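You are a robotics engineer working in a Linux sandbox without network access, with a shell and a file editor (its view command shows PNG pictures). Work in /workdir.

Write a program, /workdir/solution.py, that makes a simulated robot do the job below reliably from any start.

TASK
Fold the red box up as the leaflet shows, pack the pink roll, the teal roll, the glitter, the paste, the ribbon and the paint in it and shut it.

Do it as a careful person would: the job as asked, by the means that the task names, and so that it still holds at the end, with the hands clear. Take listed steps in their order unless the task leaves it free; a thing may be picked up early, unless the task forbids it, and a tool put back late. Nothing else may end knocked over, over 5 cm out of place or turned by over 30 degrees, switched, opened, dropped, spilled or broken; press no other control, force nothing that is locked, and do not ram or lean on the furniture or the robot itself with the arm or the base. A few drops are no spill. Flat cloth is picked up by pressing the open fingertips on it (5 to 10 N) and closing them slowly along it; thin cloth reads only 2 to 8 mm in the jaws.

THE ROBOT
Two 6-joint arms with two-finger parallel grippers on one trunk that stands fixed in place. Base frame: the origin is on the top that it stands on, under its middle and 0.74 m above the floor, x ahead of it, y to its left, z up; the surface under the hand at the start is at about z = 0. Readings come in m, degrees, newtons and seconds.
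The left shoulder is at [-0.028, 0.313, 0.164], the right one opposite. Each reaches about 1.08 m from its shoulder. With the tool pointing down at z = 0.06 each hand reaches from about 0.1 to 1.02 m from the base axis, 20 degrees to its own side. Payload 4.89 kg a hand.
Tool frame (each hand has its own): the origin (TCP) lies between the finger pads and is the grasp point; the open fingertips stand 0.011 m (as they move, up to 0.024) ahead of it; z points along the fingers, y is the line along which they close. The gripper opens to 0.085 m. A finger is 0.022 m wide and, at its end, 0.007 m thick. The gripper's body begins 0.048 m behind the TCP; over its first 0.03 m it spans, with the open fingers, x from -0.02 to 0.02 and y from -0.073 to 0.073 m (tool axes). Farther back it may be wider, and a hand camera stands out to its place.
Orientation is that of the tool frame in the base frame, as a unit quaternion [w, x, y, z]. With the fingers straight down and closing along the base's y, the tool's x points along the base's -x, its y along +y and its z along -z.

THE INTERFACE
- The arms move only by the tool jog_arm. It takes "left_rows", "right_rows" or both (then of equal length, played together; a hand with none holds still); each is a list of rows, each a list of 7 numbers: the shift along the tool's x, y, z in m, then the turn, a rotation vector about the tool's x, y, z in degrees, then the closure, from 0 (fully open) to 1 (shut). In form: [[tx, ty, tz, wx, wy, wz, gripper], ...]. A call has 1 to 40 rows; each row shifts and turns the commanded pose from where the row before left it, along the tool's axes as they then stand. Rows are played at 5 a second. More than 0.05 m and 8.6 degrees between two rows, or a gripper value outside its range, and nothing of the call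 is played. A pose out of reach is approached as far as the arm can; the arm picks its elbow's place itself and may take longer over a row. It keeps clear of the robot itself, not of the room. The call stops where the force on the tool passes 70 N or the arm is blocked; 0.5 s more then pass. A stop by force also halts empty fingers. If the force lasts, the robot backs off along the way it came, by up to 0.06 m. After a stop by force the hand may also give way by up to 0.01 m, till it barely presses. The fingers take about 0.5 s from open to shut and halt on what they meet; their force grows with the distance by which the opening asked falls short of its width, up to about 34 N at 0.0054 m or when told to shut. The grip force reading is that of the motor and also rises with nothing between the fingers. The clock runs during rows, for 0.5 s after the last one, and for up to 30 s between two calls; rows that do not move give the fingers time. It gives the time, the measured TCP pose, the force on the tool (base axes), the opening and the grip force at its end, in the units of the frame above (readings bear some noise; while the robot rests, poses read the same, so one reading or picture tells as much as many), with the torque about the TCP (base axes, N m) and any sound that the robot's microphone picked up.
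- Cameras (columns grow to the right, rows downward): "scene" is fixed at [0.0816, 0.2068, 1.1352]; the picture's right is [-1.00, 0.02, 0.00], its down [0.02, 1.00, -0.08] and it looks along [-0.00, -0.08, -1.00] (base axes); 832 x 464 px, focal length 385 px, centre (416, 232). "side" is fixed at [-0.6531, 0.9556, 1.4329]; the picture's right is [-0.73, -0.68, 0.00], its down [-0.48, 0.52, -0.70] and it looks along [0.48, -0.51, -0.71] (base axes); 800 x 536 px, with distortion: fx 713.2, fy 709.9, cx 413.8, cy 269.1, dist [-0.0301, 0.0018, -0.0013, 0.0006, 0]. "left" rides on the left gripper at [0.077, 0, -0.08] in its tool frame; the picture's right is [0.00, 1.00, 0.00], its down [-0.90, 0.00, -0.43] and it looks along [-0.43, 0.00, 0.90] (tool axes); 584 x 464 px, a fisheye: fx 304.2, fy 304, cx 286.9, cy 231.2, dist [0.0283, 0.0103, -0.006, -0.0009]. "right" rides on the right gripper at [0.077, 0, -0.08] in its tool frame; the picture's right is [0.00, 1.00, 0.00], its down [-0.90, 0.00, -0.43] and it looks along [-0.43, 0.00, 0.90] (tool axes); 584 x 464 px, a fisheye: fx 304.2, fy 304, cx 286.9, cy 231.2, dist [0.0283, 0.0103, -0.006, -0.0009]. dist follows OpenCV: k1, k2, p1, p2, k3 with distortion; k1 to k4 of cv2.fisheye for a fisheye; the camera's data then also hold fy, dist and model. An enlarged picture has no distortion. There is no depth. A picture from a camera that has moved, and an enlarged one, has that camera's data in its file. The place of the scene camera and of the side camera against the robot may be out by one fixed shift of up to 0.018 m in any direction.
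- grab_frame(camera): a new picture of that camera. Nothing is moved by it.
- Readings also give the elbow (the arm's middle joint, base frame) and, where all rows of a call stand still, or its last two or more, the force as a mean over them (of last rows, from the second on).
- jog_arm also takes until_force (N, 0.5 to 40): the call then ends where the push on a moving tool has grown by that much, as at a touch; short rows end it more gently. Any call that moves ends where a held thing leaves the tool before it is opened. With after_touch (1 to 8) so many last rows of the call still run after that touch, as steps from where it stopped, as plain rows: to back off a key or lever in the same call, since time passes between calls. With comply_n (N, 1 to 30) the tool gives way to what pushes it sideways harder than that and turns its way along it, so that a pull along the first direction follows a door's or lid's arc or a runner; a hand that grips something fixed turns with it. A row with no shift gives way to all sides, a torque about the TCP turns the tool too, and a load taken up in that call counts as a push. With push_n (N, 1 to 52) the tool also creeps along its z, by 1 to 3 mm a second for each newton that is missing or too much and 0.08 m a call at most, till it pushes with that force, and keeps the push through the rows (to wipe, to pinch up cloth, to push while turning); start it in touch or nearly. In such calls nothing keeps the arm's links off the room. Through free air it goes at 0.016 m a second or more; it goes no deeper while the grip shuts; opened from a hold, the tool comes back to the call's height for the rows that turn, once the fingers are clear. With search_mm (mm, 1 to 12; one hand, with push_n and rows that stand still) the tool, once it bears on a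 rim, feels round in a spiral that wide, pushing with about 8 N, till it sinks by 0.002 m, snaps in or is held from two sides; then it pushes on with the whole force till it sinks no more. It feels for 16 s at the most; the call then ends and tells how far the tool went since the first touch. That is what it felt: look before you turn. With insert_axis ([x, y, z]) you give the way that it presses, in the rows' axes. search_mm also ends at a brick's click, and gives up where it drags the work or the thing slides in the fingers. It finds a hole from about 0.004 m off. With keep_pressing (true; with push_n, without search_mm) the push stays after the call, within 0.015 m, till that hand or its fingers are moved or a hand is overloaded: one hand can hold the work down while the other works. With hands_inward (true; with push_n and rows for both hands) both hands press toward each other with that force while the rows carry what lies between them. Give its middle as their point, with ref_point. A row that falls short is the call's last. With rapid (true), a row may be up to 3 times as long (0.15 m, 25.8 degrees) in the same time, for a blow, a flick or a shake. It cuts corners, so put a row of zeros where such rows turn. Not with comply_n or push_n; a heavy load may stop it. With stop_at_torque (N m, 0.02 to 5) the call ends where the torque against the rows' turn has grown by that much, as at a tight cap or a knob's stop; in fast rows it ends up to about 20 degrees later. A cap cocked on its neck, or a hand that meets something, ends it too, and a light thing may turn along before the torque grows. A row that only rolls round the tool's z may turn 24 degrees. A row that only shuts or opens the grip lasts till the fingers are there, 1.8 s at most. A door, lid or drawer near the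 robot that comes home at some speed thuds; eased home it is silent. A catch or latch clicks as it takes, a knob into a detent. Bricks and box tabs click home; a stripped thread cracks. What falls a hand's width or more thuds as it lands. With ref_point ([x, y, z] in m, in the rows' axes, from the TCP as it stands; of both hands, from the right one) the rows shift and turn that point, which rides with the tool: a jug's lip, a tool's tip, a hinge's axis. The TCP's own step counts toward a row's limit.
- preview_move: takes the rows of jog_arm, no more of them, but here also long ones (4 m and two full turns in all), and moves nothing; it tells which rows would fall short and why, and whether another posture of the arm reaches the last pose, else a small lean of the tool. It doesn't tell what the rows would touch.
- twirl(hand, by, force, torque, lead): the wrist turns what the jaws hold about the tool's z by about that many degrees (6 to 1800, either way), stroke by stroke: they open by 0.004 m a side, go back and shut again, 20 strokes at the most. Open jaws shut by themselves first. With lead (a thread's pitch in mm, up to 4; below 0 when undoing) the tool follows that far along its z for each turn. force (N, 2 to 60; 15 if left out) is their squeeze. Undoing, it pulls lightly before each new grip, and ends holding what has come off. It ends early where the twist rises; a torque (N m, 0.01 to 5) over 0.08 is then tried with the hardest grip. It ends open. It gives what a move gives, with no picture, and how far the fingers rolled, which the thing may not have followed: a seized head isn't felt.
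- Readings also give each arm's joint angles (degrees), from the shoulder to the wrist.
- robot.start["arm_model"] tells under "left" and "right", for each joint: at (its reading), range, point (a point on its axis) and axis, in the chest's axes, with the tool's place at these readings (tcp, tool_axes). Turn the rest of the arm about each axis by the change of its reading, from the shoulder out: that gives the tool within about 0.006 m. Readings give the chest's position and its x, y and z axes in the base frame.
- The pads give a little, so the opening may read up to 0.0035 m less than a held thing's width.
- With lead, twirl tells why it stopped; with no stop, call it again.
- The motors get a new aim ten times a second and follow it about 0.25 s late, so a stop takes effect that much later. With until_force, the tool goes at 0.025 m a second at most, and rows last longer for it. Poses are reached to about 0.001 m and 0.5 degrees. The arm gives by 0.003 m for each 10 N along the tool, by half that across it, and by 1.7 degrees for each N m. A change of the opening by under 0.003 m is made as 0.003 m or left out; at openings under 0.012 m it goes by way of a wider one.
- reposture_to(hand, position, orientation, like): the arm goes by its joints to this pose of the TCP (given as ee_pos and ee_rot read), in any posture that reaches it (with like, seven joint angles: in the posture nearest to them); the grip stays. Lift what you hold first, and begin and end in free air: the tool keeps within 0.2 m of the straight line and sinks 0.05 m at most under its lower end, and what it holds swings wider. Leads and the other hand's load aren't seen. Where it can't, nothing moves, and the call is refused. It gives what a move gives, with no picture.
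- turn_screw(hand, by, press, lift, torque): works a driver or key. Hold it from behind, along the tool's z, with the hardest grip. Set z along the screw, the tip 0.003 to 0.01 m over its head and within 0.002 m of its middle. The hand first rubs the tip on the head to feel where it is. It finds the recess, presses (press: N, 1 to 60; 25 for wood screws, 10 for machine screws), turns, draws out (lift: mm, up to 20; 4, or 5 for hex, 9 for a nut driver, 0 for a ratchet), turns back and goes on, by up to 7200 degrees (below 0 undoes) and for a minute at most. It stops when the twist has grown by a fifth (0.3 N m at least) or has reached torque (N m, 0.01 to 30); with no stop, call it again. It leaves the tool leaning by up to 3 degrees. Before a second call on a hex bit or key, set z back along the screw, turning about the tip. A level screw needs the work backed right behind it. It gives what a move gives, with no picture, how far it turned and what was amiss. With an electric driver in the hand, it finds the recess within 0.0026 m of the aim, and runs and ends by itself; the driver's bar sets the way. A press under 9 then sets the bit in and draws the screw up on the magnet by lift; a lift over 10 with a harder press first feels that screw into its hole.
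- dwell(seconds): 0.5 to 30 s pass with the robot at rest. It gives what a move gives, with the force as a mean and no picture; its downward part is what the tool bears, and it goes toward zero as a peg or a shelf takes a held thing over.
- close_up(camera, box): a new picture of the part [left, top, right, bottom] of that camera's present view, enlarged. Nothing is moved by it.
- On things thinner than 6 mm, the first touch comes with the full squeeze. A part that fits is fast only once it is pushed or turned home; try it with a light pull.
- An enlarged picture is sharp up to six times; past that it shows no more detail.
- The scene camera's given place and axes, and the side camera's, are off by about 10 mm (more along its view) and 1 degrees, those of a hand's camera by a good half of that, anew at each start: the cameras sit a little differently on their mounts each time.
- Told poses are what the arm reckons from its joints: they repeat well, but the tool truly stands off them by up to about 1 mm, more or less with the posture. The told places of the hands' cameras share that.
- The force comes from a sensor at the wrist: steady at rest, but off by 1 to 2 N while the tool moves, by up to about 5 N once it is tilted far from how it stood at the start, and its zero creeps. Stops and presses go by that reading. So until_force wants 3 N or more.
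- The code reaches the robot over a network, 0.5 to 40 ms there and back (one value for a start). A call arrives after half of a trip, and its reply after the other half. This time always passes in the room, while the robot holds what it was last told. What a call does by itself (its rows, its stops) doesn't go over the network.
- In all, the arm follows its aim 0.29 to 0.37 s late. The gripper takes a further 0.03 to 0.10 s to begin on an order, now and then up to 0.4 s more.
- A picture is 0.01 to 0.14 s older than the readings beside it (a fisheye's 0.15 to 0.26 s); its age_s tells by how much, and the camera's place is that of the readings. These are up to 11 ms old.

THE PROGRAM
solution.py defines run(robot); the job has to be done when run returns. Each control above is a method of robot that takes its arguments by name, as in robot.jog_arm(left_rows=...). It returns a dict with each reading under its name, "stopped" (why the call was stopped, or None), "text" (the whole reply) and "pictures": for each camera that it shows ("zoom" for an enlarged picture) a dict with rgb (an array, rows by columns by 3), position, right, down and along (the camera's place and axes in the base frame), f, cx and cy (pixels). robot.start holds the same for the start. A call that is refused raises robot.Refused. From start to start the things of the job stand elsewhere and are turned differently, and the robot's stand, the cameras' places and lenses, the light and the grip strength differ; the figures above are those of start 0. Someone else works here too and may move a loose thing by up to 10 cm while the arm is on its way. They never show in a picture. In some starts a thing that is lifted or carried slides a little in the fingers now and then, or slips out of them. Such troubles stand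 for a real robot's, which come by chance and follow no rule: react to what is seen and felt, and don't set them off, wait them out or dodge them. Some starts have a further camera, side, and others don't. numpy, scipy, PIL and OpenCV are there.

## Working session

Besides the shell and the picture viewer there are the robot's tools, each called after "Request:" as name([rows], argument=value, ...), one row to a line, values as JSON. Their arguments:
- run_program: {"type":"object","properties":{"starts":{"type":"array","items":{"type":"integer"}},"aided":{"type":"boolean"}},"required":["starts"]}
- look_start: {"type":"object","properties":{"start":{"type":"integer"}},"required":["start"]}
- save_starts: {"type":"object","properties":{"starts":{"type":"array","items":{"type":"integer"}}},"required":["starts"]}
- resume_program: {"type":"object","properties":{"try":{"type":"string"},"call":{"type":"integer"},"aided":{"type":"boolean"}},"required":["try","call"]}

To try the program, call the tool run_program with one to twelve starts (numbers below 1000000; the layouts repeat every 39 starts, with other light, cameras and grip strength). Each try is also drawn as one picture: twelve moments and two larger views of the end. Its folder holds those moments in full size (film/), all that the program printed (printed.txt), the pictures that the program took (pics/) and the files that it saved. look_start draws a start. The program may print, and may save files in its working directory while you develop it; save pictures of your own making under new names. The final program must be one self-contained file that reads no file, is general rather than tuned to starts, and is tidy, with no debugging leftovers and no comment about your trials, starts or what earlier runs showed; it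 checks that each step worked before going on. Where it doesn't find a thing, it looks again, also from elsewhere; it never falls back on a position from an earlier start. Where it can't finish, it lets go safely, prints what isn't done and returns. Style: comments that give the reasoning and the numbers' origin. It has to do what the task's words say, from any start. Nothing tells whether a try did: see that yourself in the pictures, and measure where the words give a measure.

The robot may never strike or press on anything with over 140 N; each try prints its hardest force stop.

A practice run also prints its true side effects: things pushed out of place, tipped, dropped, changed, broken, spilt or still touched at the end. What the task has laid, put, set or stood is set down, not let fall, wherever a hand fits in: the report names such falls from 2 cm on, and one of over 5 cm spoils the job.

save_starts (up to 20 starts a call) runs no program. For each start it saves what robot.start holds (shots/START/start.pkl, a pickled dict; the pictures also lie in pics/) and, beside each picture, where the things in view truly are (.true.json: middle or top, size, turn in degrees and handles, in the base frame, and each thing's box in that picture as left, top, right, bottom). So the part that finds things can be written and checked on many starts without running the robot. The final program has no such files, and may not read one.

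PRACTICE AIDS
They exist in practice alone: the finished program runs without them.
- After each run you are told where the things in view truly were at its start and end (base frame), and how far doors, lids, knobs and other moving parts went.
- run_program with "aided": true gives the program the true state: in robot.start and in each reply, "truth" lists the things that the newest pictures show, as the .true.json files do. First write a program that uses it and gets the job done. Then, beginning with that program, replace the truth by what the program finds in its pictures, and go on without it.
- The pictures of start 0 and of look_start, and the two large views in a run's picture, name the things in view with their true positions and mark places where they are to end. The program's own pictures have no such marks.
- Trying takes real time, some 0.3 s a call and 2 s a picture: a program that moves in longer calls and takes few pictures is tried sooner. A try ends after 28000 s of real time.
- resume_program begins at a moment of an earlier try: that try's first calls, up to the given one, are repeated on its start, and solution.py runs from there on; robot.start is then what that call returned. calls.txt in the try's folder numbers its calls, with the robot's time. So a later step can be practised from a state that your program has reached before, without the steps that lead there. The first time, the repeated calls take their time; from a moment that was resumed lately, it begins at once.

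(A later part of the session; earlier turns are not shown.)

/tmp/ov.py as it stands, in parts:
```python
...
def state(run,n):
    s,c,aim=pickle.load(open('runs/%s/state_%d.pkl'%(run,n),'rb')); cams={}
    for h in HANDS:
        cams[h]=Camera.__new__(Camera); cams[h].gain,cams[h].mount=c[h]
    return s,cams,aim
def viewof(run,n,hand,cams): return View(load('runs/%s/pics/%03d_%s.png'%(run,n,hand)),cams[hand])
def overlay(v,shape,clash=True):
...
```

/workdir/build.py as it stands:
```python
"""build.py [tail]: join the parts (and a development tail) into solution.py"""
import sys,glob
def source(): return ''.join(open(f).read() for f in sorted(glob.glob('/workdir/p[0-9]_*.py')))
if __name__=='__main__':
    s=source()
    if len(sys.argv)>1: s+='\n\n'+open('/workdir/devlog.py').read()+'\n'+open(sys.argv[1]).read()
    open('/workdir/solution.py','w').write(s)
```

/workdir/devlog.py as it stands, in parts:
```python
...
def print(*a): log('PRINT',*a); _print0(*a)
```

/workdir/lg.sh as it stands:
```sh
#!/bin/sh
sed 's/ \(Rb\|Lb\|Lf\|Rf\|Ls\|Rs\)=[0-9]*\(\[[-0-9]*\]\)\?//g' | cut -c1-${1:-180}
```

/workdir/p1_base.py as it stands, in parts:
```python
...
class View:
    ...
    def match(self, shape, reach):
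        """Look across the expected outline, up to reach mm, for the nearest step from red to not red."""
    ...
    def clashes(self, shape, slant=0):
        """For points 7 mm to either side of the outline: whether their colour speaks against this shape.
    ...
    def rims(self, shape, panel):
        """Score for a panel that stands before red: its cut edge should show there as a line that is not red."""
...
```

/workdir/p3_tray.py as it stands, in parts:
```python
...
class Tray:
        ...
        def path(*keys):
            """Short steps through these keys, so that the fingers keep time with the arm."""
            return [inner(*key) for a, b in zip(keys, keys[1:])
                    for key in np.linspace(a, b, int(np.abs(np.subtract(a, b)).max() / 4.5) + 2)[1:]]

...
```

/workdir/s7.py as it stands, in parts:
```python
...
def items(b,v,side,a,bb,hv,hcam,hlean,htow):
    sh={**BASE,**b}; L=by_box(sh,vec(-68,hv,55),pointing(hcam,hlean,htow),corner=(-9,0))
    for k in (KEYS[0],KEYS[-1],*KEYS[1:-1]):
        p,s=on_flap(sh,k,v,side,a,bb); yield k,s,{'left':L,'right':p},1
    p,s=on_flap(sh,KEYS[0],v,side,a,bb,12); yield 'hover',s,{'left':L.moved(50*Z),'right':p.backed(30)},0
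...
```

```bash
cd /workdir; cat /tmp/c.py; echo ------; cat /tmp/t.py; echo ------; cat dry4.py; echo -----; cat /tmp/ov.py; cat ed.py; ls runs | tail -12; cat t0.py
```

```text
import sys,os; sys.path.insert(0,'/workdir'); os.chdir('/workdir')
from dry3 import *
g=Box.shut.__globals__; g['truth']=lambda *a:None
Arms.wait=lambda s,t:None
for x,y,B,L in((262,62,35,8),(258,55,52,50),(262,62,88,80)):
    print(x,y)
    cam=172
    r=Fake(S0); j=J[0]=Job(r); j.shape=dict(T,x=x,y=y,yaw=-8,**{'back wall':B,'lid':L,'flap':56,'left wing':84,'right wing':84})
    j.arms.aim={'left':Pose(vec(x,y,140)-77*pointing(cam)[:,0],pointing(cam),70),'right':WAITING}
    j.shut()
------
import sys,os; sys.path.insert(0,'/workdir'); os.chdir('/workdir')
from dry2 import *
Tray.gauge=lambda s,h,c,a:s.shape.update({c:EXPECT[c]})
Tray.to_bench=lambda s:None
for dx,dy,da in((0,0,0),(-5,0,1),(-10,0,0),(10,0,0),(0,10,0),(0,-10,0),(0,0,4),(0,0,-4)):
    LOG.clear(); r=Fake(S0); j=Tray(r); j.shape=dict(x=274+dx,y=50+dy,yaw=-8+da); j.arms.aim={h:p for h,p in j.drag_tips(j.shape,HOVER).items()}
    EXPECT['side']=74
    tray(j); print((dx,dy,da),[r for r in sorted(LOG,key=lambda r:r[4])[:4]])
------
from dry3 import *
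import dry3
from s8 import at
G=Job.pack.__globals__
SH={**T,'left wing':84,'right wing':84,'back wall':36,'lid':5,'flap':56,**ALONG}
K=[0]; CUR=[0]; OUT=[]; IN=set()
def _find(view,good,near,reach):
    n=next(n for n in GOODS if GOODS[n]==good)
    if reach==100: return J[0].slot(n)
    return Spot(at(K[0],n.split()[0])+8*Z,env.BOARD[K[0]][2]+90)
G['find']=_find; Job.gripping=lambda s,n:s.arms.aim['left'].gap==0
dry2.BOARD_OK[0]=99
def move(self,rest=0,**ways):
    rows,room=self.plan(ways); f=sys._getframe(1)
    while f.f_code.co_name in('go','travel','spy','set_down'): f=f.f_back
    w=min(((*gaps(r),i) for i,r in enumerate(rows))); c=min((*card_gap(env.hand(r['left']),J[0].shape,('floor',)),i) for i,r in enumerate(rows)); c2=min((*card_gap(env.hand(r['right']),J[0].shape),i) for i,r in enumerate(rows))
    OUT.append((CUR[0],f.f_code.co_name,f.f_lineno,len(rows),round(room),round(w[0]),w[1],round(c[0]),c[1],round(c2[0]))); self.aim=dict(rows[-1]); self.robot.t+=0.5+0.2*(len(rows)+rest)
Arms.move=move
for k in map(int,sys.argv[1:]):
    K[0]=k; dry2.WHICH[0]=slice(k,k+1); OUT.clear(); r=Fake(S0); j=J[0]=Job(r); j.shape=dict(SH)
    j.arms.aim={'left':j.finger((-67.5,5,120),pointing(90)),'right':Pose(vec(450,-260,150),pointing(-40))}
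    _g=j.grip_for; GR=[]; j.grip_for=lambda n:(GR.append(tuple(map(round,g:=_g(n)))),g)[1]
    for n in GOODS: CUR[0]=n; j.pack(n); assert j.packed(n)
    if len(sys.argv)==2:
        for o in OUT: print(o)
    print(k,'%.0fs'%r.t,*GR,min(OUT,key=lambda o:o[4])[:5],min(OUT,key=lambda o:o[5])[5:7],min(OUT,key=lambda o:o[7])[7:9],flush=True)
-----
import sys,os,time; sys.path.insert(0,'/workdir'); os.chdir('/workdir')
import build,pickle,glob,json
from PIL import Image
exec(build.source())
def load(f):
    j=json.load(open(f[:-4]+'.json')); j=j.get('camera',j); j['rgb']=np.array(Image.open(f).convert('RGB')); return j
def state(run,n):
    s,c,aim=pickle.load(open('runs/%s/state_%d.pkl'%(run,n),'rb')); cams={}
    for h in HANDS:
        cams[h]=Camera.__new__(Camera); cams[h].gain,cams[h].mount=c[h]
    return s,cams,aim
def viewof(run,n,hand,cams): return View(load('runs/%s/pics/%03d_%s.png'%(run,n,hand)),cams[hand])
def overlay(v,shape,clash=True):
    im=np.ascontiguousarray(v.lens['rgb'][...,::-1]).copy(); im=cv2.resize(im,None,fx=1.5,fy=1.5)
    fr=frames(shape)
    for p in v.project(place(fr,EDGE_OF,EDGE_AT)): cv2.circle(im,(int(p[0]*1.5),int(p[1]*1.5)),1,(0,255,0),-1)
    if clash:
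        eye=v.eye(); points=np.vstack([place(fr,EDGE_OF,EDGE_AT+side*EDGE_OUT) for side in (-7,7)]); points=points[v.inside(v.project(points))]
        red,light=(v.sample(i,v.project(points)) for i in (v.red,v.light))
        card=np.isfinite(first_hit(fr,eye,points,-1,-3))&(light>90); bare=np.isinf(first_hit(fr,eye,points,-1,4))&(light>90)
        for m,c in (((red<0.15*light)&card&(light>200),(255,0,0)),((red>0.35*light)&bare,(0,255,255))):
            for p in v.project(points[m]): cv2.circle(im,(int(p[0]*1.5),int(p[1]*1.5)),3,c,-1)
    return im
def sub(f,*pairs):
    s=open(f).read()
    for a,b in pairs:
        assert s.count(a)==1,(f,a,s.count(a)); s=s.replace(a,b)
    open(f,'w').write(s)
050_start14
050_start16
050_start18
050_start19
051_start20
051_start21
051_start22
051_start23
051_start24
051_start25
051_start26
051_start27
```

```bash
cd /workdir; d=$(ls -d runs/*051*start27* 2>/dev/null); echo $d; grep -n "FIND\|pack\|PRINT" $d/log.txt | cut -c1-220 | tail -50
```

```text
runs/051_start27
178:#198 445s pack:1234 l(-165.9 -307.8 91.5) F(0.4 0.8 0.6) w62.5 | r(230.2 -52.6 297.4) F(-1.1 -1.4 -0.4) w0.0  
179:   FIND teal roll 1.00 (57.0 -222.0 8.0 0.0) true ['(274.0 117.0 12.0)', '(57.0 -223.0 17.0)']
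180:#200 448s pack:1241 l(-165.1 -309.6 13.3) F(0.6 0.9 1.3) w41.6 | r(230.2 -52.6 297.4) F(-0.9 -1.0 -0.7) w0.0  
181:#201 453s pack:1245 l(3.6 -58.0 82.2) F(-0.5 0.5 0.2) w41.6 | r(230.2 -52.6 297.4) F(-0.9 -1.4 -0.4) w0.0  
182:  #203 LOOK pack:1247 ok 155 0.00 262.7 63.7 -8.5 [263 61 -8] Ls=89 Rs=89[89] Rb=80[85] Lb=80[85] Rf=90[90] Lf=90 F=90[90] T=81[84] I=99[96] B=38[37] Lid=2[3] Fl=59[56] Rw=83[85] Lw=85[86]
183:#204 457s pack:1250 l(3.7 -58.0 82.9) F(-0.5 0.6 0.1) w49.3 | r(230.0 -52.1 297.4) F(-0.8 -0.8 -0.3) w0.0  
185:   FIND teal roll 1.00 (258.0 6.4 3.0 0.0) true ['(274.0 117.0 12.0)', '(259.0 5.0 12.0)']
186:   FIND pink roll 1.00 (274.4 117.8 3.0 0.0) true ['(274.0 117.0 12.0)', '(259.0 5.0 12.0)']
187:#207 463s pack:1234 l(-103.9 -228.3 89.1) F(0.5 0.6 0.3) w59.2 | r(230.1 -52.2 297.4) F(-0.6 -1.1 -0.2) w0.0  
188:   FIND glitter 1.00 (127.0 -145.0 8.0 0.0) true ['(127.0 -145.0 18.0)']
189:#209 466s pack:1241 l(-103.1 -226.9 10.5) F(0.6 0.4 0.4) w38.7 | r(230.0 -52.1 297.4) F(-1.1 -1.0 -0.5) w0.0  
190:#210 470s pack:1245 l(-34.0 27.9 79.7) F(-0.1 -0.0 -0.2) w38.7 | r(230.0 -52.1 297.4) F(-0.6 -0.8 -0.2) w0.0  
191:  #212 LOOK pack:1247 ok 159 0.00 262.8 63.4 -8.1 [263 60 -8] Ls=89[89] Rs=89[89] Rb=80[85] Lb=80[85] Rf=90[90] Lf=90[90] F=90[90] T=81[84] I=99[96] B=35[37] Lid=5 Fl=59[56] Rw=83[85] Lw=85
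192:#213 475s pack:1250 l(-34.1 28.2 80.9) F(0.0 0.4 0.1) w46.4 | r(229.6 -53.0 297.4) F(-0.6 -0.8 -0.3) w0.0  
194:   FIND glitter 1.00 (232.2 97.2 3.0 0.0) true ['(233.0 96.0 13.0)']
195:   FIND pink roll 0.99 (273.6 117.7 3.0 0.0) true ['(274.0 117.0 12.0)', '(259.0 5.0 12.0)']
196:   FIND teal roll 1.00 (257.2 6.3 3.0 0.0) true ['(274.0 117.0 12.0)', '(259.0 5.0 12.0)']
197:#216 480s pack:1234 l(-94.0 -300.9 88.6) F(0.5 0.5 0.2) w59.6 | r(229.6 -53.1 297.5) F(-1.0 -1.0 -0.5) w0.0  
198:   FIND paste 0.90 (127.5 -220.0 8.0 0.0) true ['(129.0 -221.0 18.0)']
199:#218 483s pack:1241 l(-93.5 -300.0 8.5) F(0.7 0.4 0.2) w0.0 | r(229.6 -53.1 297.4) F(-0.5 -1.2 -0.5) w0.0  
200:#219 485s pack:1243 l(-93.5 -299.5 89.3) F(0.5 0.1 0.1) w59.6 | r(229.6 -53.1 297.4) F(-0.7 -0.7 -0.6) w0.0  
202:   FIND paste 0.18 None true ['(121.0 -174.0 27.0)']
204:   FIND paste 0.12 None true ['(121.0 -174.0 27.0)']
206:   FIND paste 0.16 None true ['(121.0 -174.0 27.0)']
207:PRINT trying again: the paste is not to be seen
212:   FIND paste 0.22 None true ['(121.0 -174.0 27.0)']
214:   FIND paste 0.11 None true ['(121.0 -174.0 27.0)']
216:   FIND paste 0.14 None true ['(121.0 -174.0 27.0)']
217:PRINT trying again: the paste is not to be seen
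222:   FIND paste 0.19 None true ['(121.0 -174.0 27.0)']
224:   FIND paste 0.14 None true ['(121.0 -174.0 27.0)']
226:   FIND paste 0.12 None true ['(121.0 -174.0 27.0)']
227:PRINT trying again: the paste is not to be seen
232:   FIND paste 0.23 None true ['(121.0 -174.0 27.0)']
234:   FIND paste 0.12 None true ['(121.0 -174.0 27.0)']
236:   FIND paste 0.14 None true ['(121.0 -174.0 27.0)']
237:PRINT trying again: the paste is not to be seen
242:   FIND paste 0.26 None true ['(121.0 -174.0 27.0)']
244:   FIND paste 0.11 None true ['(121.0 -174.0 27.0)']
246:   FIND paste 0.10 None true ['(121.0 -174.0 27.0)']
247:PRINT trying again: the paste is not to be seen
252:   FIND paste 0.18 None true ['(121.0 -174.0 27.0)']
254:   FIND paste 0.11 None true ['(121.0 -174.0 27.0)']
256:   FIND paste 0.10 None true ['(121.0 -174.0 27.0)']
257:PRINT trying again: the paste is not to be seen
262:   FIND paste 0.24 None true ['(121.0 -174.0 27.0)']
264:   FIND paste 0.11 None true ['(121.0 -174.0 27.0)']
266:   FIND paste 0.11 None true ['(121.0 -174.0 27.0)']
267:PRINT trying again: the paste is not to be seen
268:PRINT Not done: packing the paste (it did not work in 8 tries), nor packing the ribbon, packing the paint, packing the pink roll, packing the teal roll, packing the glitter, packing the paste, shutting the lid
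```

```bash
cd /workdir; for s in 22 26 27; do echo "== $s"; grep -n "raise_front\|roll_front\|PRINT\|swing_up\|carry_up" runs/051_start$s/log.txt | awk '/raise_front|roll_front/{f=1} f' | grep -v "paste" | ./lg.sh 175 | head -48; done
```

```text
== 22
78:#93 181s raise_front:817 l(-192.7 30.2 110.8) F(0.3 -0.1 -0.1) w0.0 | r(35.4 25.5 110.3) F(-0.0 2.2 0.9) w0.0  
79:  #95 LOOK raise_front:817 ok 176 0.03 273.3 49.0 -8.4 [275 49 -8]
81:#97 185s raise_front:817 l(-193.1 30.8 6.0) F(-0.6 0.2 0.2) w0.0 | r(36.5 25.7 6.2) F(-0.3 0.5 27.6) w0.0  
82:#98 187s swing_up:734 l(-192.8 30.3 0.4) F(-0.6 0.4 2.8) w0.0 | r(36.5 25.8 6.2) F(-0.3 0.4 27.3) w0.0  
83:#99 189s swing_up:739 l(-190.4 30.2 0.4) F(-9.9 0.2 2.5) w0.0 | r(36.7 25.8 6.2) F(0.3 0.3 27.1) w0.0  
84:#100 190s swing_up:742 l(-190.1 30.2 0.4) F(-13.8 -0.7 5.9) w0.0 | r(36.9 25.8 6.2) F(0.7 0.5 27.1) w0.0  
85:#101 192s swing_up:743 l(-174.7 30.8 37.8) F(-11.9 0.9 5.8) w0.0 | r(37.6 25.9 6.0) F(2.7 1.0 26.6) w0.0  
86:#102 196s raise_front:822 l(-174.4 30.7 37.8) F(-11.1 0.8 5.7) w0.0 | r(37.7 26.0 6.0) F(3.0 0.8 26.5) w0.0  
87:#103 198s raise_front:823 l(-193.1 30.5 60.2) F(-0.2 -0.4 -0.3) w0.0 | r(37.7 26.0 6.0) F(3.0 0.9 26.3) w0.0  
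88:  #104 LOOK raise_front:824 gauge T=5[6] I=0[11]
89:#105 200s raise_front:825 l(-192.3 30.0 8.7) F(-0.3 0.4 0.2) w0.0 | r(37.7 26.0 6.0) F(3.0 1.1 26.5) w0.0  
90:#106 202s swing_up:734 l(-192.5 30.0 0.5) F(-0.6 0.1 4.3) w0.0 | r(37.6 26.0 6.0) F(2.9 0.9 26.5) w0.0  
91:#107 204s swing_up:739 l(-187.7 30.6 0.9) F(-2.9 -1.2 0.8) w0.0 | r(37.6 26.0 6.0) F(2.8 1.1 26.5) w0.0  
92:#108 206s swing_up:742 l(-187.5 30.5 1.0) F(-8.3 0.1 2.0) w0.0 | r(37.6 26.0 6.0) F(2.9 1.2 26.5) w0.0  
93:#109 207s swing_up:742 l(-187.4 30.6 0.7) F(-12.8 -1.0 4.2) w0.0 | r(37.7 26.0 6.0) F(3.2 1.2 26.6) w0.0  
94:#110 209s swing_up:743 l(-170.3 30.6 36.5) F(-4.7 -0.6 1.2) w0.0 | r(37.8 26.0 6.0) F(3.3 1.0 26.5) w0.0  
95:#111 213s raise_front:822 l(-170.2 30.7 36.5) F(-4.9 -0.4 1.2) w0.0 | r(37.8 26.0 6.0) F(3.3 1.2 26.4) w0.0  
96:#112 215s raise_front:823 l(-192.4 30.7 60.2) F(-0.5 0.2 -0.1) w0.0 | r(37.7 26.0 6.0) F(3.0 1.4 26.4) w0.0  
97:  #113 LOOK raise_front:824 gauge T=5[6] I=0[11]
98:#114 217s raise_front:825 l(-192.4 30.7 8.6) F(-0.2 -0.1 0.7) w0.0 | r(37.7 26.1 6.0) F(2.8 1.3 26.5) w0.0  
99:#115 219s swing_up:734 l(-192.2 30.9 0.5) F(-0.8 1.5 5.5) w0.0 | r(37.7 26.1 6.0) F(3.0 1.1 26.3) w0.0  
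100:#116 221s swing_up:739 l(-187.3 30.3 0.5) F(-2.8 -0.8 0.5) w0.0 | r(37.7 26.1 6.0) F(3.2 1.1 26.9) w0.0  
101:#117 223s swing_up:742 l(-187.0 30.2 0.6) F(-7.6 0.5 1.7) w0.0 | r(37.7 26.1 6.0) F(2.9 1.2 26.5) w0.0  
102:#118 224s swing_up:742 l(-186.5 30.2 1.0) F(-11.3 -0.9 2.6) w0.0 | r(37.7 26.1 6.0) F(3.3 1.2 26.4) w0.0  
103:#119 225s swing_up:742 l(-186.3 30.3 0.9) F(-13.1 -0.6 3.8) w0.0 | r(37.8 26.1 6.0) F(3.2 1.4 26.4) w0.0  
104:#120 227s swing_up:743 l(-169.6 30.3 36.7) F(-4.9 0.6 0.9) w0.0 | r(37.8 26.1 6.0) F(3.4 1.3 26.2) w0.0  
105:#121 231s raise_front:822 l(-169.4 30.5 36.9) F(-4.5 -1.0 0.7) w0.0 | r(37.9 26.1 6.0) F(3.5 1.4 26.5) w0.0  
106:#122 233s raise_front:823 l(-192.7 30.0 60.2) F(-0.2 0.2 -0.2) w0.0 | r(37.8 26.1 6.0) F(3.2 1.7 26.5) w0.0  
107:  #123 LOOK raise_front:824 gauge T=5[6] I=0[11]
108:#124 235s raise_front:825 l(-192.1 30.5 8.8) F(-0.1 -0.0 0.4) w0.0 | r(37.8 26.1 6.0) F(3.3 1.4 26.3) w0.0  
109:#125 239s carry_up:750 l(-128.5 30.2 88.9) F(-2.1 -0.2 0.8) w0.0 | r(37.6 26.2 6.0) F(3.0 1.3 26.2) w0.0  
110:#126 242s raise_front:827 l(-74.1 30.2 76.6) F(-1.8 -0.4 1.7) w0.0 | r(37.6 26.2 6.0) F(3.0 1.7 26.4) w0.0  
111:#127 245s raise_front:828 l(-74.2 30.3 76.5) F(-1.8 -0.2 1.5) w0.0 | r(37.6 26.2 6.0) F(2.8 1.4 26.0) w0.0  
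112:#128 247s raise_front:829 l(-151.9 30.4 120.0) F(-0.2 0.5 -0.2) w0.0 | r(37.5 26.1 6.0) F(2.9 1.5 26.1) w0.0  
113:  #129 LOOK raise_front:830 gauge F=56 T=5[7] I=0[12]
114:#130 256s roll_front:853 l(-38.1 12.3 63.5) F(-8.7 3.5 27.5) w0.0 | r(37.5 26.1 6.0) F(2.4 1.5 26.3) w0.0  
115:#131 260s roll_front:859 l(-56.2 12.3 63.6) F(0.2 1.1 3.5) w0.0 | r(37.4 26.1 6.0) F(2.4 1.4 26.3) w0.0  
116:#132 267s roll_front:860 l(-57.5 12.0 30.6) F(4.2 0.1 14.7) w29.9 | r(37.3 26.1 6.0) F(1.7 1.5 26.6) w0.0  
117:#133 270s roll_front:864 l(-68.2 12.1 24.3) F(3.0 -1.4 -1.8) w9.2 | r(34.9 26.0 6.2) F(1.0 2.7 25.1) w0.0  
118:#134 275s roll_front:871 l(-68.6 11.9 25.2) F(-0.1 0.1 0.3) w9.2 | r(-67.2 -55.6 79.6) F(0.7 0.4 0.4) w0.0  
121:#137 280s roll_front:873 l(-68.4 12.2 23.9) F(0.3 0.9 0.2) w9.2 | r(-66.0 -55.1 59.0) F(-1.7 -3.6 33.8) w0.0  
122:#138 282s roll_front:875 l(-68.4 12.2 23.8) F(0.4 1.4 0.4) w9.2 | r(-66.0 -55.2 58.8) F(-2.4 -4.9 42.3) w0.0  
123:#139 283s roll_front:876 l(-69.0 12.4 69.6) F(0.5 0.3 -0.3) w25.3 | r(-65.9 -55.0 58.3) F(-1.9 -4.5 42.0) w0.0  
124:#140 285s roll_front:877 l(-68.9 12.5 105.9) F(-0.1 0.2 0.1) w25.3 | r(-66.8 -56.3 107.1) F(-0.4 0.4 0.9) w0.0  
125:  #142 LOOK roll_front:880 ok 288 0.00 277.1 49.6 -8.1 [277 49 -8] F=55[52] T=24[37] I=76[70]
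126:#143 292s roll_front:848 l(-149.8 12.9 177.3) F(0.0 0.4 0.0) w0.0 | r(35.0 24.5 110.7) F(-0.2 1.3 1.1) w0.0  
127:  #145 LOOK roll_front:848 ok 285 0.00 275.4 50.3 -8.0 [277 49 -8] F=56 T=24[37] I=77[70]
129:#147 302s roll_front:853 l(-36.5 12.2 56.3) F(0.6 1.4 6.6) w0.0 | r(35.5 24.9 5.8) F(-4.4 -3.1 25.3) w0.0  
== 26
76:#91 182s raise_front:817 l(-193.3 30.1 110.7) F(0.8 0.1 -0.1) w0.0 | r(35.2 25.0 112.1) F(0.9 0.4 1.2) w0.0  
77:  #93 LOOK raise_front:817 ok 166 0.02 273.0 48.3 -7.4 [273 48 -7]
79:#95 186s raise_front:817 l(-193.6 31.0 5.7) F(0.1 0.1 0.0) w0.0 | r(35.2 25.0 6.7) F(-0.1 -1.5 25.2) w0.0  
80:#96 188s swing_up:734 l(-193.2 30.3 0.3) F(-0.3 0.6 3.5) w0.0 | r(35.1 25.0 6.7) F(0.3 -1.2 25.3) w0.0  
81:#97 190s swing_up:739 l(-191.7 30.6 0.5) F(-12.0 0.9 6.1) w0.0 | r(35.4 25.0 6.7) F(0.7 -1.0 25.4) w0.0  
82:#98 192s swing_up:743 l(-176.6 31.1 37.2) F(-10.8 1.3 4.9) w0.0 | r(36.3 25.5 6.6) F(3.9 -1.0 24.5) w0.0  
83:#99 196s raise_front:822 l(-176.2 30.9 37.5) F(-10.1 1.3 5.0) w0.0 | r(36.4 25.5 6.6) F(4.1 -1.2 24.4) w0.0  
84:#100 198s raise_front:823 l(-193.4 30.3 60.0) F(0.9 0.3 -0.2) w0.0 | r(36.4 25.6 6.6) F(4.2 -1.2 24.8) w0.0  
85:  #101 LOOK raise_front:824 gauge T=10[7] I=0[10]
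86:#102 200s raise_front:825 l(-193.1 31.0 8.2) F(0.3 0.3 0.3) w0.0 | r(36.4 25.6 6.6) F(3.8 -1.0 24.7) w0.0  
87:#103 204s carry_up:750 l(-131.9 30.3 82.8) F(-1.9 0.5 0.6) w0.0 | r(36.3 25.6 6.6) F(3.8 -1.0 24.3) w0.0  
88:#104 207s raise_front:827 l(-74.6 30.7 76.3) F(-2.2 0.0 2.2) w0.0 | r(36.3 25.6 6.6) F(3.5 -0.9 24.6) w0.0  
89:#105 210s raise_front:828 l(-74.7 30.8 76.1) F(-1.9 0.7 2.0) w0.0 | r(36.3 25.6 6.6) F(3.6 -1.0 24.6) w0.0  
90:#106 212s raise_front:829 l(-153.1 30.7 120.2) F(-0.3 0.3 -0.8) w0.0 | r(36.2 25.6 6.6) F(3.6 -1.1 24.6) w0.0  
91:  #107 LOOK raise_front:830 gauge F=51 T=10[8] I=0[11]
92:#108 222s roll_front:853 l(-39.1 12.4 62.6) F(-7.9 4.3 25.1) w0.0 | r(36.1 25.6 6.6) F(3.1 -0.6 24.4) w0.0  
93:#109 225s roll_front:859 l(-57.5 12.3 63.1) F(0.6 0.8 3.0) w0.0 | r(36.0 25.6 6.6) F(3.0 -0.6 24.8) w0.0  
94:#110 233s roll_front:860 l(-60.7 12.4 24.8) F(3.2 -0.3 5.2) w28.3 | r(36.0 25.7 6.6) F(2.8 -1.4 27.2) w0.0  
95:#111 236s roll_front:864 l(-68.1 12.4 23.3) F(6.4 0.9 -2.8) w9.2 | r(34.7 25.6 6.8) F(-0.8 -1.2 27.9) w0.0  
96:#112 240s roll_front:871 l(-69.5 11.9 24.1) F(0.4 -0.2 0.4) w9.2 | r(-67.0 -56.2 80.5) F(-0.0 0.8 1.2) w0.0  
98:#114 244s roll_front:873 l(-69.0 11.8 22.8) F(0.7 0.6 0.8) w9.2 | r(-66.2 -55.9 60.0) F(-3.2 -3.8 30.5) w0.0  
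99:#115 246s roll_front:875 l(-69.0 11.9 22.7) F(0.9 1.3 0.6) w9.2 | r(-66.0 -55.8 59.6) F(-2.0 -6.5 40.7) w0.0  
100:#116 248s roll_front:876 l(-69.8 12.2 69.2) F(0.1 0.3 -0.3) w25.2 | r(-66.2 -55.6 59.1) F(-1.6 -5.8 39.0) w0.0  
101:#117 250s roll_front:877 l(-69.1 12.4 105.5) F(0.9 0.3 -0.5) w25.2 | r(-66.7 -56.6 107.1) F(0.3 0.4 0.5) w0.0  
102:  #119 LOOK roll_front:880 ok 218 0.00 275.2 48.2 -7.6 [275 48 -7] F=54[52] T=30[37] I=67[70]
103:#120 257s roll_front:848 l(-150.3 12.4 176.1) F(-0.3 0.4 0.0) w0.0 | r(35.6 24.3 110.9) F(1.0 0.2 1.4) w0.0  
104:  #122 LOOK roll_front:848 ok 276 0.00 275.1 47.7 -7.6 [275 48 -7] F=53 T=30[37] I=71[70]
106:#124 266s roll_front:853 l(-37.5 12.0 56.0) F(1.5 1.5 8.7) w0.0 | r(36.0 25.0 6.6) F(-3.3 -3.5 24.8) w0.0  
107:#125 270s roll_front:859 l(-58.4 12.9 61.3) F(-0.3 0.4 -0.3) w0.0 | r(36.0 25.1 6.6) F(-3.2 -3.4 24.8) w0.0  
108:#126 276s roll_front:860 l(-61.9 12.1 24.8) F(0.7 0.4 2.5) w29.7 | r(36.1 25.2 6.6) F(-2.8 -2.8 24.7) w0.0  
109:#127 279s roll_front:864 l(-67.8 12.9 24.2) F(8.6 1.6 0.1) w9.2 | r(36.1 25.3 6.6) F(-3.1 -2.4 24.7) w0.0  
110:#128 284s roll_front:871 l(-69.2 11.9 25.0) F(-0.1 0.2 -0.1) w9.2 | r(-66.5 -56.2 80.4) F(0.3 0.9 0.6) w0.0  
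113:#131 289s roll_front:873 l(-68.8 12.0 22.1) F(-0.5 -1.9 3.0) w9.5 | r(-65.1 -55.8 58.3) F(-0.3 -4.1 29.9) w0.0  
114:#132 290s roll_front:875 l(-68.7 12.1 22.0) F(0.1 -2.0 3.1) w9.5 | r(-64.9 -55.7 58.0) F(-1.5 -2.3 39.4) w0.0 heard: click, click 
115:#133 292s roll_front:876 l(-69.5 12.7 69.9) F(-0.3 -0.0 -0.4) w24.9 | r(-64.8 -55.6 57.0) F(-0.7 -2.1 37.6) w0.0  
116:#134 294s roll_front:877 l(-69.3 12.7 106.3) F(-0.2 -0.2 -0.4) w24.9 | r(-65.9 -56.5 107.7) F(0.4 0.7 0.2) w0.0  
117:  #136 LOOK roll_front:880 ok 255 0.00 272.4 45.4 -7.9 [274 47 -7] F=91[89] T=81[89] I=99[90]
251:PRINT The box is folded, packed and shut.
== 27
83:#98 187s raise_front:817 l(-192.5 30.1 111.3) F(0.4 -0.0 0.5) w0.0 | r(35.0 25.4 110.9) F(1.3 0.4 -0.8) w0.0  
84:  #100 LOOK raise_front:817 ok 185 0.03 276.5 45.3 -8.0 [278 46 -8]
86:#102 191s raise_front:817 l(-192.9 30.5 6.8) F(0.1 0.2 0.6) w0.0 | r(35.0 26.1 6.3) F(0.4 -2.8 27.0) w0.0  
87:#103 193s swing_up:734 l(-192.6 30.5 0.5) F(0.6 0.2 1.3) w0.0 | r(35.0 26.1 6.3) F(0.6 -2.6 27.0) w0.0  
88:#104 195s swing_up:734 l(-192.6 30.5 0.4) F(-1.1 1.1 6.5) w0.0 | r(35.0 26.1 6.3) F(0.5 -2.3 26.9) w0.0  
89:#105 197s swing_up:739 l(-191.5 30.4 0.6) F(-12.2 0.9 6.7) w0.0 | r(35.2 26.2 6.3) F(0.9 -2.3 26.9) w0.0  
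90:#106 200s swing_up:743 l(-176.4 30.9 37.2) F(-12.1 2.5 6.5) w0.0 | r(36.1 26.3 6.7) F(4.9 -0.0 25.6) w0.0  
91:#107 203s raise_front:822 l(-176.1 30.7 37.4) F(-11.4 2.0 6.6) w0.0 | r(36.2 26.3 6.7) F(5.1 -0.2 25.5) w0.0  
92:#108 205s raise_front:823 l(-192.8 30.6 60.8) F(-0.1 0.1 0.2) w0.0 | r(36.2 26.3 6.6) F(4.4 -0.3 25.8) w0.0  
93:  #109 LOOK raise_front:824 gauge T=14[6] I=0[10]
94:#110 207s raise_front:825 l(-192.6 30.4 9.1) F(0.2 0.0 0.8) w0.0 | r(36.2 26.3 6.6) F(4.2 -0.0 25.7) w0.0  
95:#111 211s carry_up:750 l(-128.4 30.3 81.2) F(-2.4 1.2 0.7) w0.0 | r(36.2 26.3 6.6) F(3.9 0.1 25.4) w0.0  
96:#112 214s raise_front:827 l(-74.1 30.6 76.7) F(-1.9 0.6 0.5) w0.0 | r(36.2 26.3 6.6) F(4.4 -0.3 25.8) w0.0  
97:#113 217s raise_front:828 l(-74.2 30.4 76.8) F(-1.7 0.5 0.7) w0.0 | r(36.1 26.3 6.6) F(4.1 -0.1 25.7) w0.0  
98:#114 219s raise_front:829 l(-152.6 30.3 120.4) F(0.3 0.0 0.2) w0.0 | r(36.1 26.3 6.6) F(4.1 -0.2 25.8) w0.0  
99:  #115 LOOK raise_front:830 gauge F=50 T=14[7] I=0[12]
100:#116 228s roll_front:853 l(-38.3 12.3 63.0) F(-9.0 4.6 24.9) w0.0 | r(36.0 26.4 6.6) F(3.7 0.1 25.2) w0.0  
101:#117 232s roll_front:859 l(-57.0 12.1 63.7) F(0.5 -1.1 3.7) w0.0 | r(36.0 26.4 6.6) F(3.4 -0.4 25.8) w0.0  
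102:#118 240s roll_front:860 l(-60.3 12.0 24.3) F(3.8 2.6 5.2) w27.5 | r(35.9 26.4 6.6) F(2.2 3.9 26.1) w0.0  
103:#119 242s roll_front:864 l(-68.2 12.8 22.6) F(4.8 0.5 -5.5) w9.2 | r(34.6 26.3 6.5) F(-0.8 0.8 27.5) w0.0  
104:#120 247s roll_front:871 l(-68.9 12.0 24.6) F(0.3 -0.3 -0.5) w9.2 | r(-66.4 -56.5 79.5) F(-0.4 0.0 0.6) w0.0  
106:#122 251s roll_front:873 l(-69.0 11.8 22.4) F(0.4 0.3 0.0) w9.2 | r(-66.0 -55.6 59.9) F(0.2 -2.7 28.3) w0.0  
107:#123 252s roll_front:875 l(-69.1 11.9 22.4) F(0.6 0.7 0.1) w9.2 | r(-66.0 -55.6 59.7) F(-1.0 -4.4 36.3) w0.0  
108:#124 254s roll_front:876 l(-69.3 12.5 69.4) F(0.0 -0.1 -0.1) w25.3 | r(-66.0 -55.5 58.7) F(-1.5 -4.2 36.5) w0.0  
109:#125 256s roll_front:877 l(-69.0 12.5 105.9) F(-0.1 0.1 0.0) w25.3 | r(-66.7 -56.2 106.5) F(-0.1 0.3 -0.9) w0.0  
110:  #127 LOOK roll_front:880 ok 279 0.00 278.1 46.4 -7.7 [279 45 -7] F=56[52] T=24[37] I=63[70]
111:#128 263s roll_front:848 l(-149.6 12.6 176.2) F(0.2 -0.1 0.1) w0.0 | r(35.8 24.7 110.0) F(-1.0 0.5 -0.1) w0.0  
112:  #130 LOOK roll_front:848 ok 284 0.00 278.4 45.2 -7.5 [279 45 -7] F=53 T=24[37] I=65[70]
114:#132 272s roll_front:853 l(-36.4 11.8 56.4) F(0.6 3.0 7.1) w0.0 | r(36.0 24.8 6.7) F(-4.3 -4.8 26.4) w0.0  
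115:#133 276s roll_front:859 l(-58.5 12.2 61.2) F(0.6 -0.0 0.5) w0.0 | r(36.1 24.9 6.7) F(-3.9 -4.8 26.2) w0.0  
116:#134 282s roll_front:860 l(-61.7 11.9 24.0) F(1.0 0.2 1.7) w29.7 | r(36.3 25.1 6.6) F(-3.9 -4.1 26.4) w0.0  
117:#135 285s roll_front:864 l(-66.9 12.0 24.6) F(8.9 0.9 0.2) w9.2 | r(36.4 25.2 6.5) F(-4.0 -4.3 26.3) w0.0  
118:#136 290s roll_front:871 l(-69.2 11.8 24.9) F(0.6 0.2 0.2) w9.2 | r(-66.3 -56.2 79.9) F(0.2 -0.6 0.4) w0.0  
120:#138 293s roll_front:873 l(-68.9 11.6 23.9) F(1.3 0.3 0.4) w9.2 | r(-64.9 -55.8 59.4) F(-1.4 -4.2 26.9) w0.0  
121:#139 295s roll_front:875 l(-68.9 11.7 23.9) F(1.5 0.3 0.2) w9.7 | r(-64.7 -55.6 57.9) F(-0.0 -3.6 32.1) w0.0 heard: click, click 
122:#140 296s roll_front:876 l(-69.0 12.0 69.6) F(0.0 -0.1 -0.3) w24.9 | r(-64.2 -55.6 57.3) F(1.1 -3.2 29.6) w0.0  
123:#141 298s roll_front:877 l(-69.4 11.9 105.9) F(-0.1 0.3 -0.2) w24.9 | r(-66.1 -56.5 106.6) F(0.4 0.3 -0.4) w0.0  
124:  #143 LOOK roll_front:880 ok 292 0.00 275.8 46.5 -7.7 [278 45 -7] F=91[89] T=81[87] I=99[92]
```

```bash
cd /workdir; for s in 21; do echo "== $s"; awk '/shut:/{f=1} f' runs/051_start$s/log.txt | ./lg.sh 175 | head -48; done; for s in 20 21 23 24 25; do echo == $s; grep "roll_front:8[67]" runs/051_start$s/log.txt | grep -v ":876\|:877\|:871"| cut -c1-170; done
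```

```text
== 21
#222 478s shut:1020 l(-76.9 50.5 100.4) F(0.8 -0.5 0.7) w0.0 | r(267.8 -41.6 162.5) F(-0.1 0.6 -0.3) w32.8  
  #224 LOOK shut:1021 ok 368 0.04 263.7 64.3 -8.0 [263 63 -8] F=90[90] T=81[77] I=99[102] B=97[38] Lid=82[0] Fl=85[56] Rw=79[85] Lw=84[85]
#225 490s press:683 l(-76.4 50.3 52.6) F(-2.3 3.7 29.3) w0.0 | r(-40.0 -22.0 115.4) F(0.3 1.9 0.0) w0.0  
#226 494s shut:1033 l(-76.2 50.2 52.6) F(-2.0 3.4 28.7) w0.0 | r(-40.9 -22.4 56.3) F(0.7 1.1 0.5) w0.0  
     #228 TRUE [263 63 -8] F=90 T=77 I=102
#229 498s shut:1035 l(-76.1 50.1 52.6) F(-1.3 2.9 28.8) w0.0 | r(-41.0 -22.4 56.4) F(0.3 1.5 0.2) w0.0  
#230 500s shut:1036 l(-78.2 50.2 104.2) F(1.1 -0.5 -0.3) w0.0 | r(-40.8 -22.9 109.5) F(-0.1 1.4 0.5) w0.0  
#231 502s shut:1038 l(-30.5 32.1 217.4) F(0.2 -0.5 0.5) w85.0 | r(40.5 -130.5 150.7) F(0.3 1.5 -0.1) w0.0  
  #233 LOOK shut:1039 ok 306 0.00 262.0 66.3 -8.5 [263 63 -9] F=90 T=81[78] I=99[102] B=39 Lid=1[0] Fl=59 Rw=83[85] Lw=87
#234 513s shut:1020 l(-77.1 50.5 101.1) F(0.8 -0.9 0.6) w0.0 | r(262.2 -41.6 168.9) F(-0.0 0.2 0.3) w32.8  
  #236 LOOK shut:1021 ok 249 0.02 263.7 63.6 -8.2 [263 63 -9] F=90[90] T=81[78] I=99[102] B=40 Lid=-0 Fl=59[62] Rw=84[85] Lw=87
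#237 521s press:683 l(-76.1 50.1 52.6) F(-4.4 1.1 28.4) w0.0 | r(247.7 -23.3 136.8) F(0.0 0.6 -0.2) w32.8  
#238 524s shut:1028 l(-76.0 50.0 52.6) F(-3.8 1.0 28.4) w0.0 | r(49.5 -23.2 184.3) F(0.5 2.3 1.3) w33.3  
     #239 TRUE [263 63 -9] F=91 T=78 I=102 Lid=9 Fl=81 Rw=85
#240 526s shut:1028 l(-75.9 49.9 52.6) F(-3.4 0.8 28.2) w0.0 | r(-10.7 -23.1 149.4) F(0.5 1.9 1.4) w32.0  
     #241 TRUE [263 62 -9] F=91 T=78 I=102 Lid=38 Fl=85 Rw=85 Lw=85
#242 528s shut:1028 l(-75.8 49.9 52.6) F(-3.3 0.5 28.0) w0.0 | r(-26.6 -23.5 121.3) F(-1.0 1.1 2.4) w32.0  
     #243 TRUE [263 62 -9] F=90 T=78 I=102 Lid=62 Fl=86 Rw=87 Lw=87
#244 530s shut:1028 l(-75.7 49.9 52.6) F(-2.4 0.4 28.1) w0.0 | r(-32.9 -23.1 102.9) F(-2.7 3.5 3.4) w32.3  
     #245 TRUE [263 62 -9] F=90 T=78 I=102 Lid=69 Fl=101 Rw=87 Lw=87
#246 532s shut:1028 l(-75.6 49.9 52.5) F(-2.4 0.3 28.0) w0.0 | r(-38.0 -23.7 89.2) F(-1.8 3.1 3.0) w32.3  
     #247 TRUE [264 62 -9] F=90 T=78 I=102 Lid=75 Fl=104 Rw=87
#248 534s shut:1028 l(-75.6 49.9 52.5) F(-2.3 0.3 27.9) w0.0 | r(-43.5 -23.5 74.9) F(-0.9 2.1 2.4) w33.6  
     #249 TRUE [264 62 -9] F=90 T=78 I=102 Lid=82 Fl=94 Rw=87
#250 537s shut:1030 l(-74.7 48.5 52.9) F(2.6 1.6 23.1) w0.0 | r(-41.3 -22.2 82.3) F(-0.7 1.8 0.2) w0.0  
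     #251 TRUE [270 66 -5] F=90 T=78 I=101 Lid=84 Fl=93 Rw=88
#252 540s shut:1033 l(-74.6 48.4 52.9) F(3.2 1.3 23.0) w0.0 | r(-41.2 -22.8 56.4) F(-1.1 0.4 3.5) w0.0  
     #254 TRUE [270 66 -5] F=90 T=78 I=101 Lid=94 Fl=85 Rw=88
#255 545s shut:1035 l(-74.7 48.5 52.9) F(2.8 1.2 23.1) w0.0 | r(-41.2 -22.9 56.4) F(-0.2 0.6 2.6) w0.0  
#256 546s shut:1036 l(-77.6 49.4 105.9) F(0.6 -0.6 0.1) w0.0 | r(-41.5 -22.7 109.2) F(-0.5 0.9 -0.1) w0.0  
#257 549s shut:1038 l(-29.7 30.3 218.8) F(-0.1 -0.6 -0.1) w85.0 | r(40.1 -130.2 150.0) F(0.2 0.4 -0.2) w0.0  
  #259 LOOK shut:1039 ok 251 0.01 268.7 68.5 -5.0 [270 66 -4] F=90 T=81[78] I=99[101] B=98 Lid=84[94] Fl=73[85] Rw=78[88] Lw=87
PRINT The box is folded, packed and shut.
== 20
#113 234s roll_front:860 l(-60.2 11.4 25.4) F(2.7 -0.6 2.4) w28.8 | r(36.0 25.2 6.7) F(3.9 -2.2 23.6) w0.0  
#114 238s roll_front:864 l(-67.6 12.1 24.0) F(5.9 -1.2 -1.6) w12.4 | r(33.6 25.1 6.5) F(-3.3 0.0 25.1) w0.0  
#118 248s roll_front:873 l(-68.4 11.9 23.4) F(0.4 -0.6 0.0) w9.6 | r(-64.9 -55.9 58.8) F(2.5 -6.4 27.7) w0.0  
#119 249s roll_front:875 l(-68.3 12.0 23.4) F(0.6 0.5 -0.2) w9.6 | r(-64.8 -55.5 57.9) F(2.9 -7.6 36.4) w0.0 heard: click, click 
== 21
#113 228s roll_front:860 l(-60.2 12.8 24.3) F(1.5 1.1 3.4) w29.1 | r(36.7 25.7 7.6) F(2.2 -1.2 28.7) w0.0  
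#114 230s roll_front:864 l(-65.9 13.0 23.8) F(10.5 -1.3 0.3) w12.5 | r(34.4 26.0 7.6) F(-3.1 -0.9 29.9) w0.0  
#117 239s roll_front:873 l(-68.3 12.9 22.5) F(-0.4 0.2 0.7) w9.6 | r(-65.6 -55.0 59.4) F(-0.4 -2.0 25.0) w0.0  
#118 240s roll_front:875 l(-68.1 13.0 22.5) F(0.4 0.6 0.3) w9.6 | r(-65.2 -54.9 59.0) F(-1.1 -3.5 33.7) w0.0  
== 23
#128 266s roll_front:860 l(-59.8 11.9 23.8) F(1.8 0.4 2.9) w28.4 | r(34.3 24.3 6.6) F(3.3 2.1 26.5) w0.0  
#129 268s roll_front:864 l(-67.4 12.7 22.5) F(2.9 -1.0 -3.5) w10.8 | r(32.2 24.5 6.6) F(-3.3 2.4 28.0) w0.0  
#132 277s roll_front:873 l(-67.5 12.6 21.6) F(0.7 0.3 -2.0) w9.6 | r(-66.8 -57.0 58.3) F(-1.8 -4.6 26.9) w0.0  
#133 279s roll_front:875 l(-67.5 12.7 21.6) F(0.7 0.7 -1.8) w9.6 | r(-66.5 -56.9 58.0) F(-2.4 -2.9 36.8) w0.0 heard: click, click 
== 24
#109 224s roll_front:860 l(-57.8 11.3 24.2) F(1.7 -0.3 5.0) w29.2 | r(36.0 26.5 6.6) F(3.4 0.1 23.1) w0.0  
#110 228s roll_front:864 l(-67.2 11.5 23.2) F(0.7 -0.9 -0.4) w9.4 | r(35.2 26.7 6.6) F(1.0 0.4 23.6) w0.0  
#114 237s roll_front:873 l(-66.8 11.8 22.5) F(0.7 0.2 0.1) w9.4 | r(-66.3 -54.5 59.4) F(-2.5 -3.6 34.2) w0.0  
#115 239s roll_front:875 l(-66.9 11.9 22.3) F(0.3 0.0 -0.5) w9.7 | r(-65.2 -54.0 57.9) F(-1.8 -3.6 39.1) w0.0 heard: click, click 
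== 25
#113 238s roll_front:860 l(-59.7 11.9 25.5) F(3.8 0.5 2.7) w28.1 | r(36.0 26.6 6.3) F(2.3 1.6 24.1) w0.0  
#114 241s roll_front:864 l(-68.7 11.7 24.4) F(1.5 -0.2 -3.7) w9.1 | r(34.6 26.7 6.6) F(-0.9 0.7 25.3) w0.0  
#117 250s roll_front:873 l(-68.3 11.5 24.0) F(1.0 0.2 -0.8) w9.1 | r(-66.4 -55.5 59.0) F(-1.8 -4.3 25.2) w0.0  
#118 252s roll_front:875 l(-68.3 11.5 24.0) F(1.1 0.8 -1.2) w9.5 | r(-66.1 -55.4 57.9) F(-1.1 -4.1 32.2) w0.0  
```

```bash
cd /workdir; cat /tmp/a3.py; ls runs/051_start21/state_2[12]*; cat > /tmp/a4.py <<'E'
exec(open('/tmp/ov.py').read())
run='051_start21'
s,c,aim=state(run,224); s0,_,_=state(run,219) if os.path.exists('runs/%s/state_219.pkl'%run) else state(run,236)
print({k:round(v) for k,v in s0.items()})
vs=[viewof(run,223,'left',c),viewof(run,224,'right',c)]
for key in [(85,82,88),(85,92,88),(56,4,34),(56,4,39),(56,0,38)]:
    t={**s0,**dict(zip(('flap','lid','back wall'),key))}
    print(key,[(len(v.match(t,4)[0]),v.clashes(t).sum(),v.rims(t,'flap')) for v in vs])
cv2.imwrite('/tmp/o.png',np.hstack([overlay(v,s) for v in vs]))
E
python3 /tmp/a4.py
```

```text
exec(open('/tmp/ov.py').read())
for run,n,ps in (('050_start14',230,('269l270r','290l','292l','295l296r')),('050_start19',229,('266l267r','288l','290l','292l','281l282r'))):
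    s,c,aim=state(run,n)
    for p in ps:
        j=Job.__new__(Job); j.locked=True; j.shape={**s,**SHUT}; vs=[viewof(run,int(p[i:i+3]),'left' if p[i+3]=='l' else 'right',c) for i in range(0,len(p),4)]
        t=time.process_time(); ok=j.track(vs,LID_ANGLES)
        print(run,p,ok,{k:round(float(j.shape[k])) for k in('x','y','yaw','back wall','lid','flap')},np.concatenate([v.clashes(j.shape,10) for v in vs]).mean().round(3),round(time.process_time()-t,1))
runs/051_start21/state_218.pkl
runs/051_start21/state_224.pkl
{'x': 264, 'y': 64, 'yaw': -8, 'left side': 89, 'left front ear': 90, 'left back ear': 90, 'right side': 89, 'right front ear': 90, 'right back ear': 90, 'wall top': 81, 'front wall': 90, 'inner wall': 99, 'pitch': 0, 'back wall': 40, 'right wing': 84, 'lid': 0, 'left wing': 87, 'flap': 59}Traceback (most recent call last):
  File "/tmp/a4.py", line 5, in <module>
    vs=[viewof(run,223,'left',c),viewof(run,224,'right',c)]
                                 ~~~~~~^^^^^^^^^^^^^^^^^^^
  File "<string>", line 12, in viewof
  File "<string>", line 6, in load
FileNotFoundError: [Errno 2] No such file or directory: 'runs/051_start21/pics/224_right.json'
```

View /tmp/o.png

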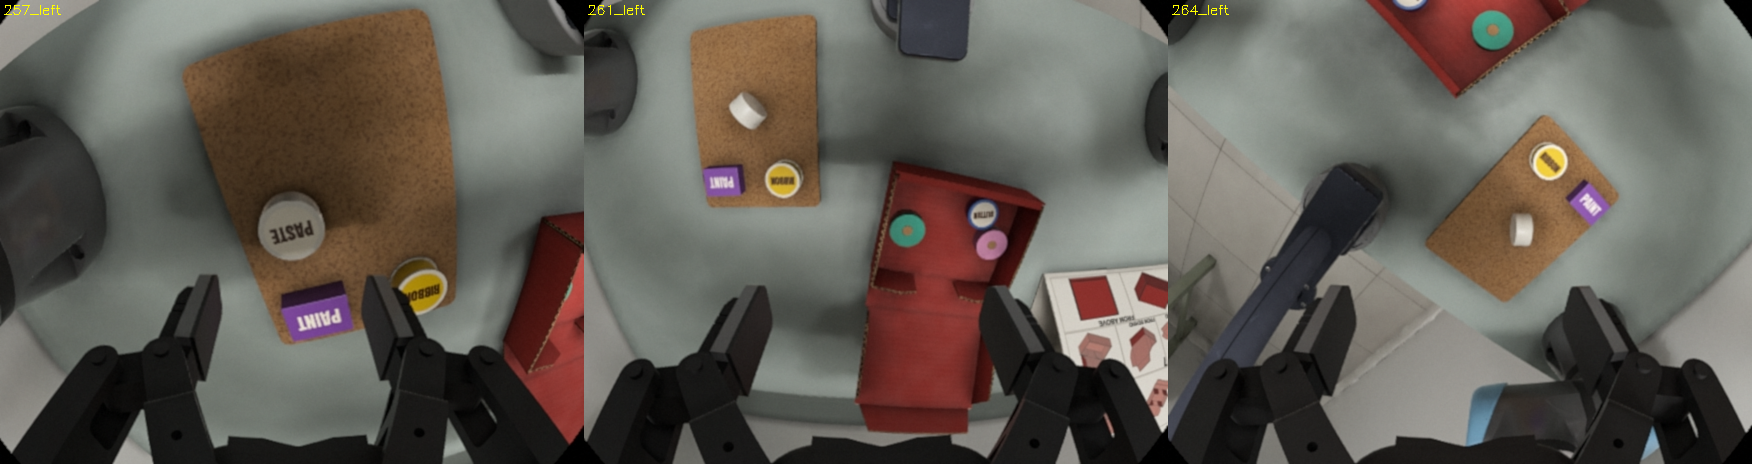

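```bash
cd /workdir; ls runs/051_start21/pics | grep png | tail -24 | tr '\n' ' '; grep -n grab runs/051_start21/calls.txt | tail -22 | cut -c1-80
```

```text
250_left.png 252_left.png 256_left.png 257_right.png 260_left.png 262_left.png 263_right.png 267_left.png 268_right.png 272_left.png 273_right.png 275_left.png 276_right.png 280_right.png 282_right.png 284_right.png 286_right.png 288_right.png 290_right.png 293_right.png 295_left.png 296_right.png 301_left.png 302_right.png 217:217 465.1 s grab_frame
218:218 465.2 s grab_frame
221:221 471.1 s grab_frame
223:223 478.5 s grab_frame
224:224 478.5 s grab_frame
227:227 493.5 s grab_frame
228:228 493.5 s grab_frame
232:232 502.0 s grab_frame
233:233 502.1 s grab_frame
235:235 513.2 s grab_frame
236:236 513.2 s grab_frame
239:239 523.9 s grab_frame
241:241 526.2 s grab_frame
243:243 528.4 s grab_frame
245:245 530.5 s grab_frame
247:247 532.1 s grab_frame
249:249 533.8 s grab_frame
252:252 537.4 s grab_frame
254:254 540.0 s grab_frame
255:255 540.1 s grab_frame
259:259 548.7 s grab_frame
260:260 548.8 s grab_frame
```

```bash
cd /workdir; sed -i 's/run,223,/run,262,/; s/run,224,.right/run,263,'"'"'right/' /tmp/a4.py; sed -i 's/state(run,219) if.*/state(run,218)/' /tmp/a4.py; python3 /tmp/a4.py
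```

```text
{'x': 262, 'y': 65, 'yaw': -8, 'left side': 89, 'left front ear': 90, 'left back ear': 80, 'right side': 89, 'right front ear': 90, 'right back ear': 72, 'wall top': 81, 'front wall': 90, 'inner wall': 99, 'pitch': 0, 'back wall': 39, 'right wing': 83, 'lid': -2, 'left wing': 84, 'flap': 56}
(85, 82, 88) [(126, np.int64(39), np.int64(0)), (103, np.int64(85), np.int64(0))]
(85, 92, 88) [(180, np.int64(25), np.int64(0)), (268, np.int64(87), np.int64(0))]
(56, 4, 34) [(138, np.int64(24), np.int64(0)), (216, np.int64(29), np.int64(0))]
(56, 4, 39) [(135, np.int64(25), np.int64(0)), (194, np.int64(98), np.int64(-2))]
(56, 0, 38) [(137, np.int64(24), np.int64(0)), (247, np.int64(16), np.int64(5))]
```

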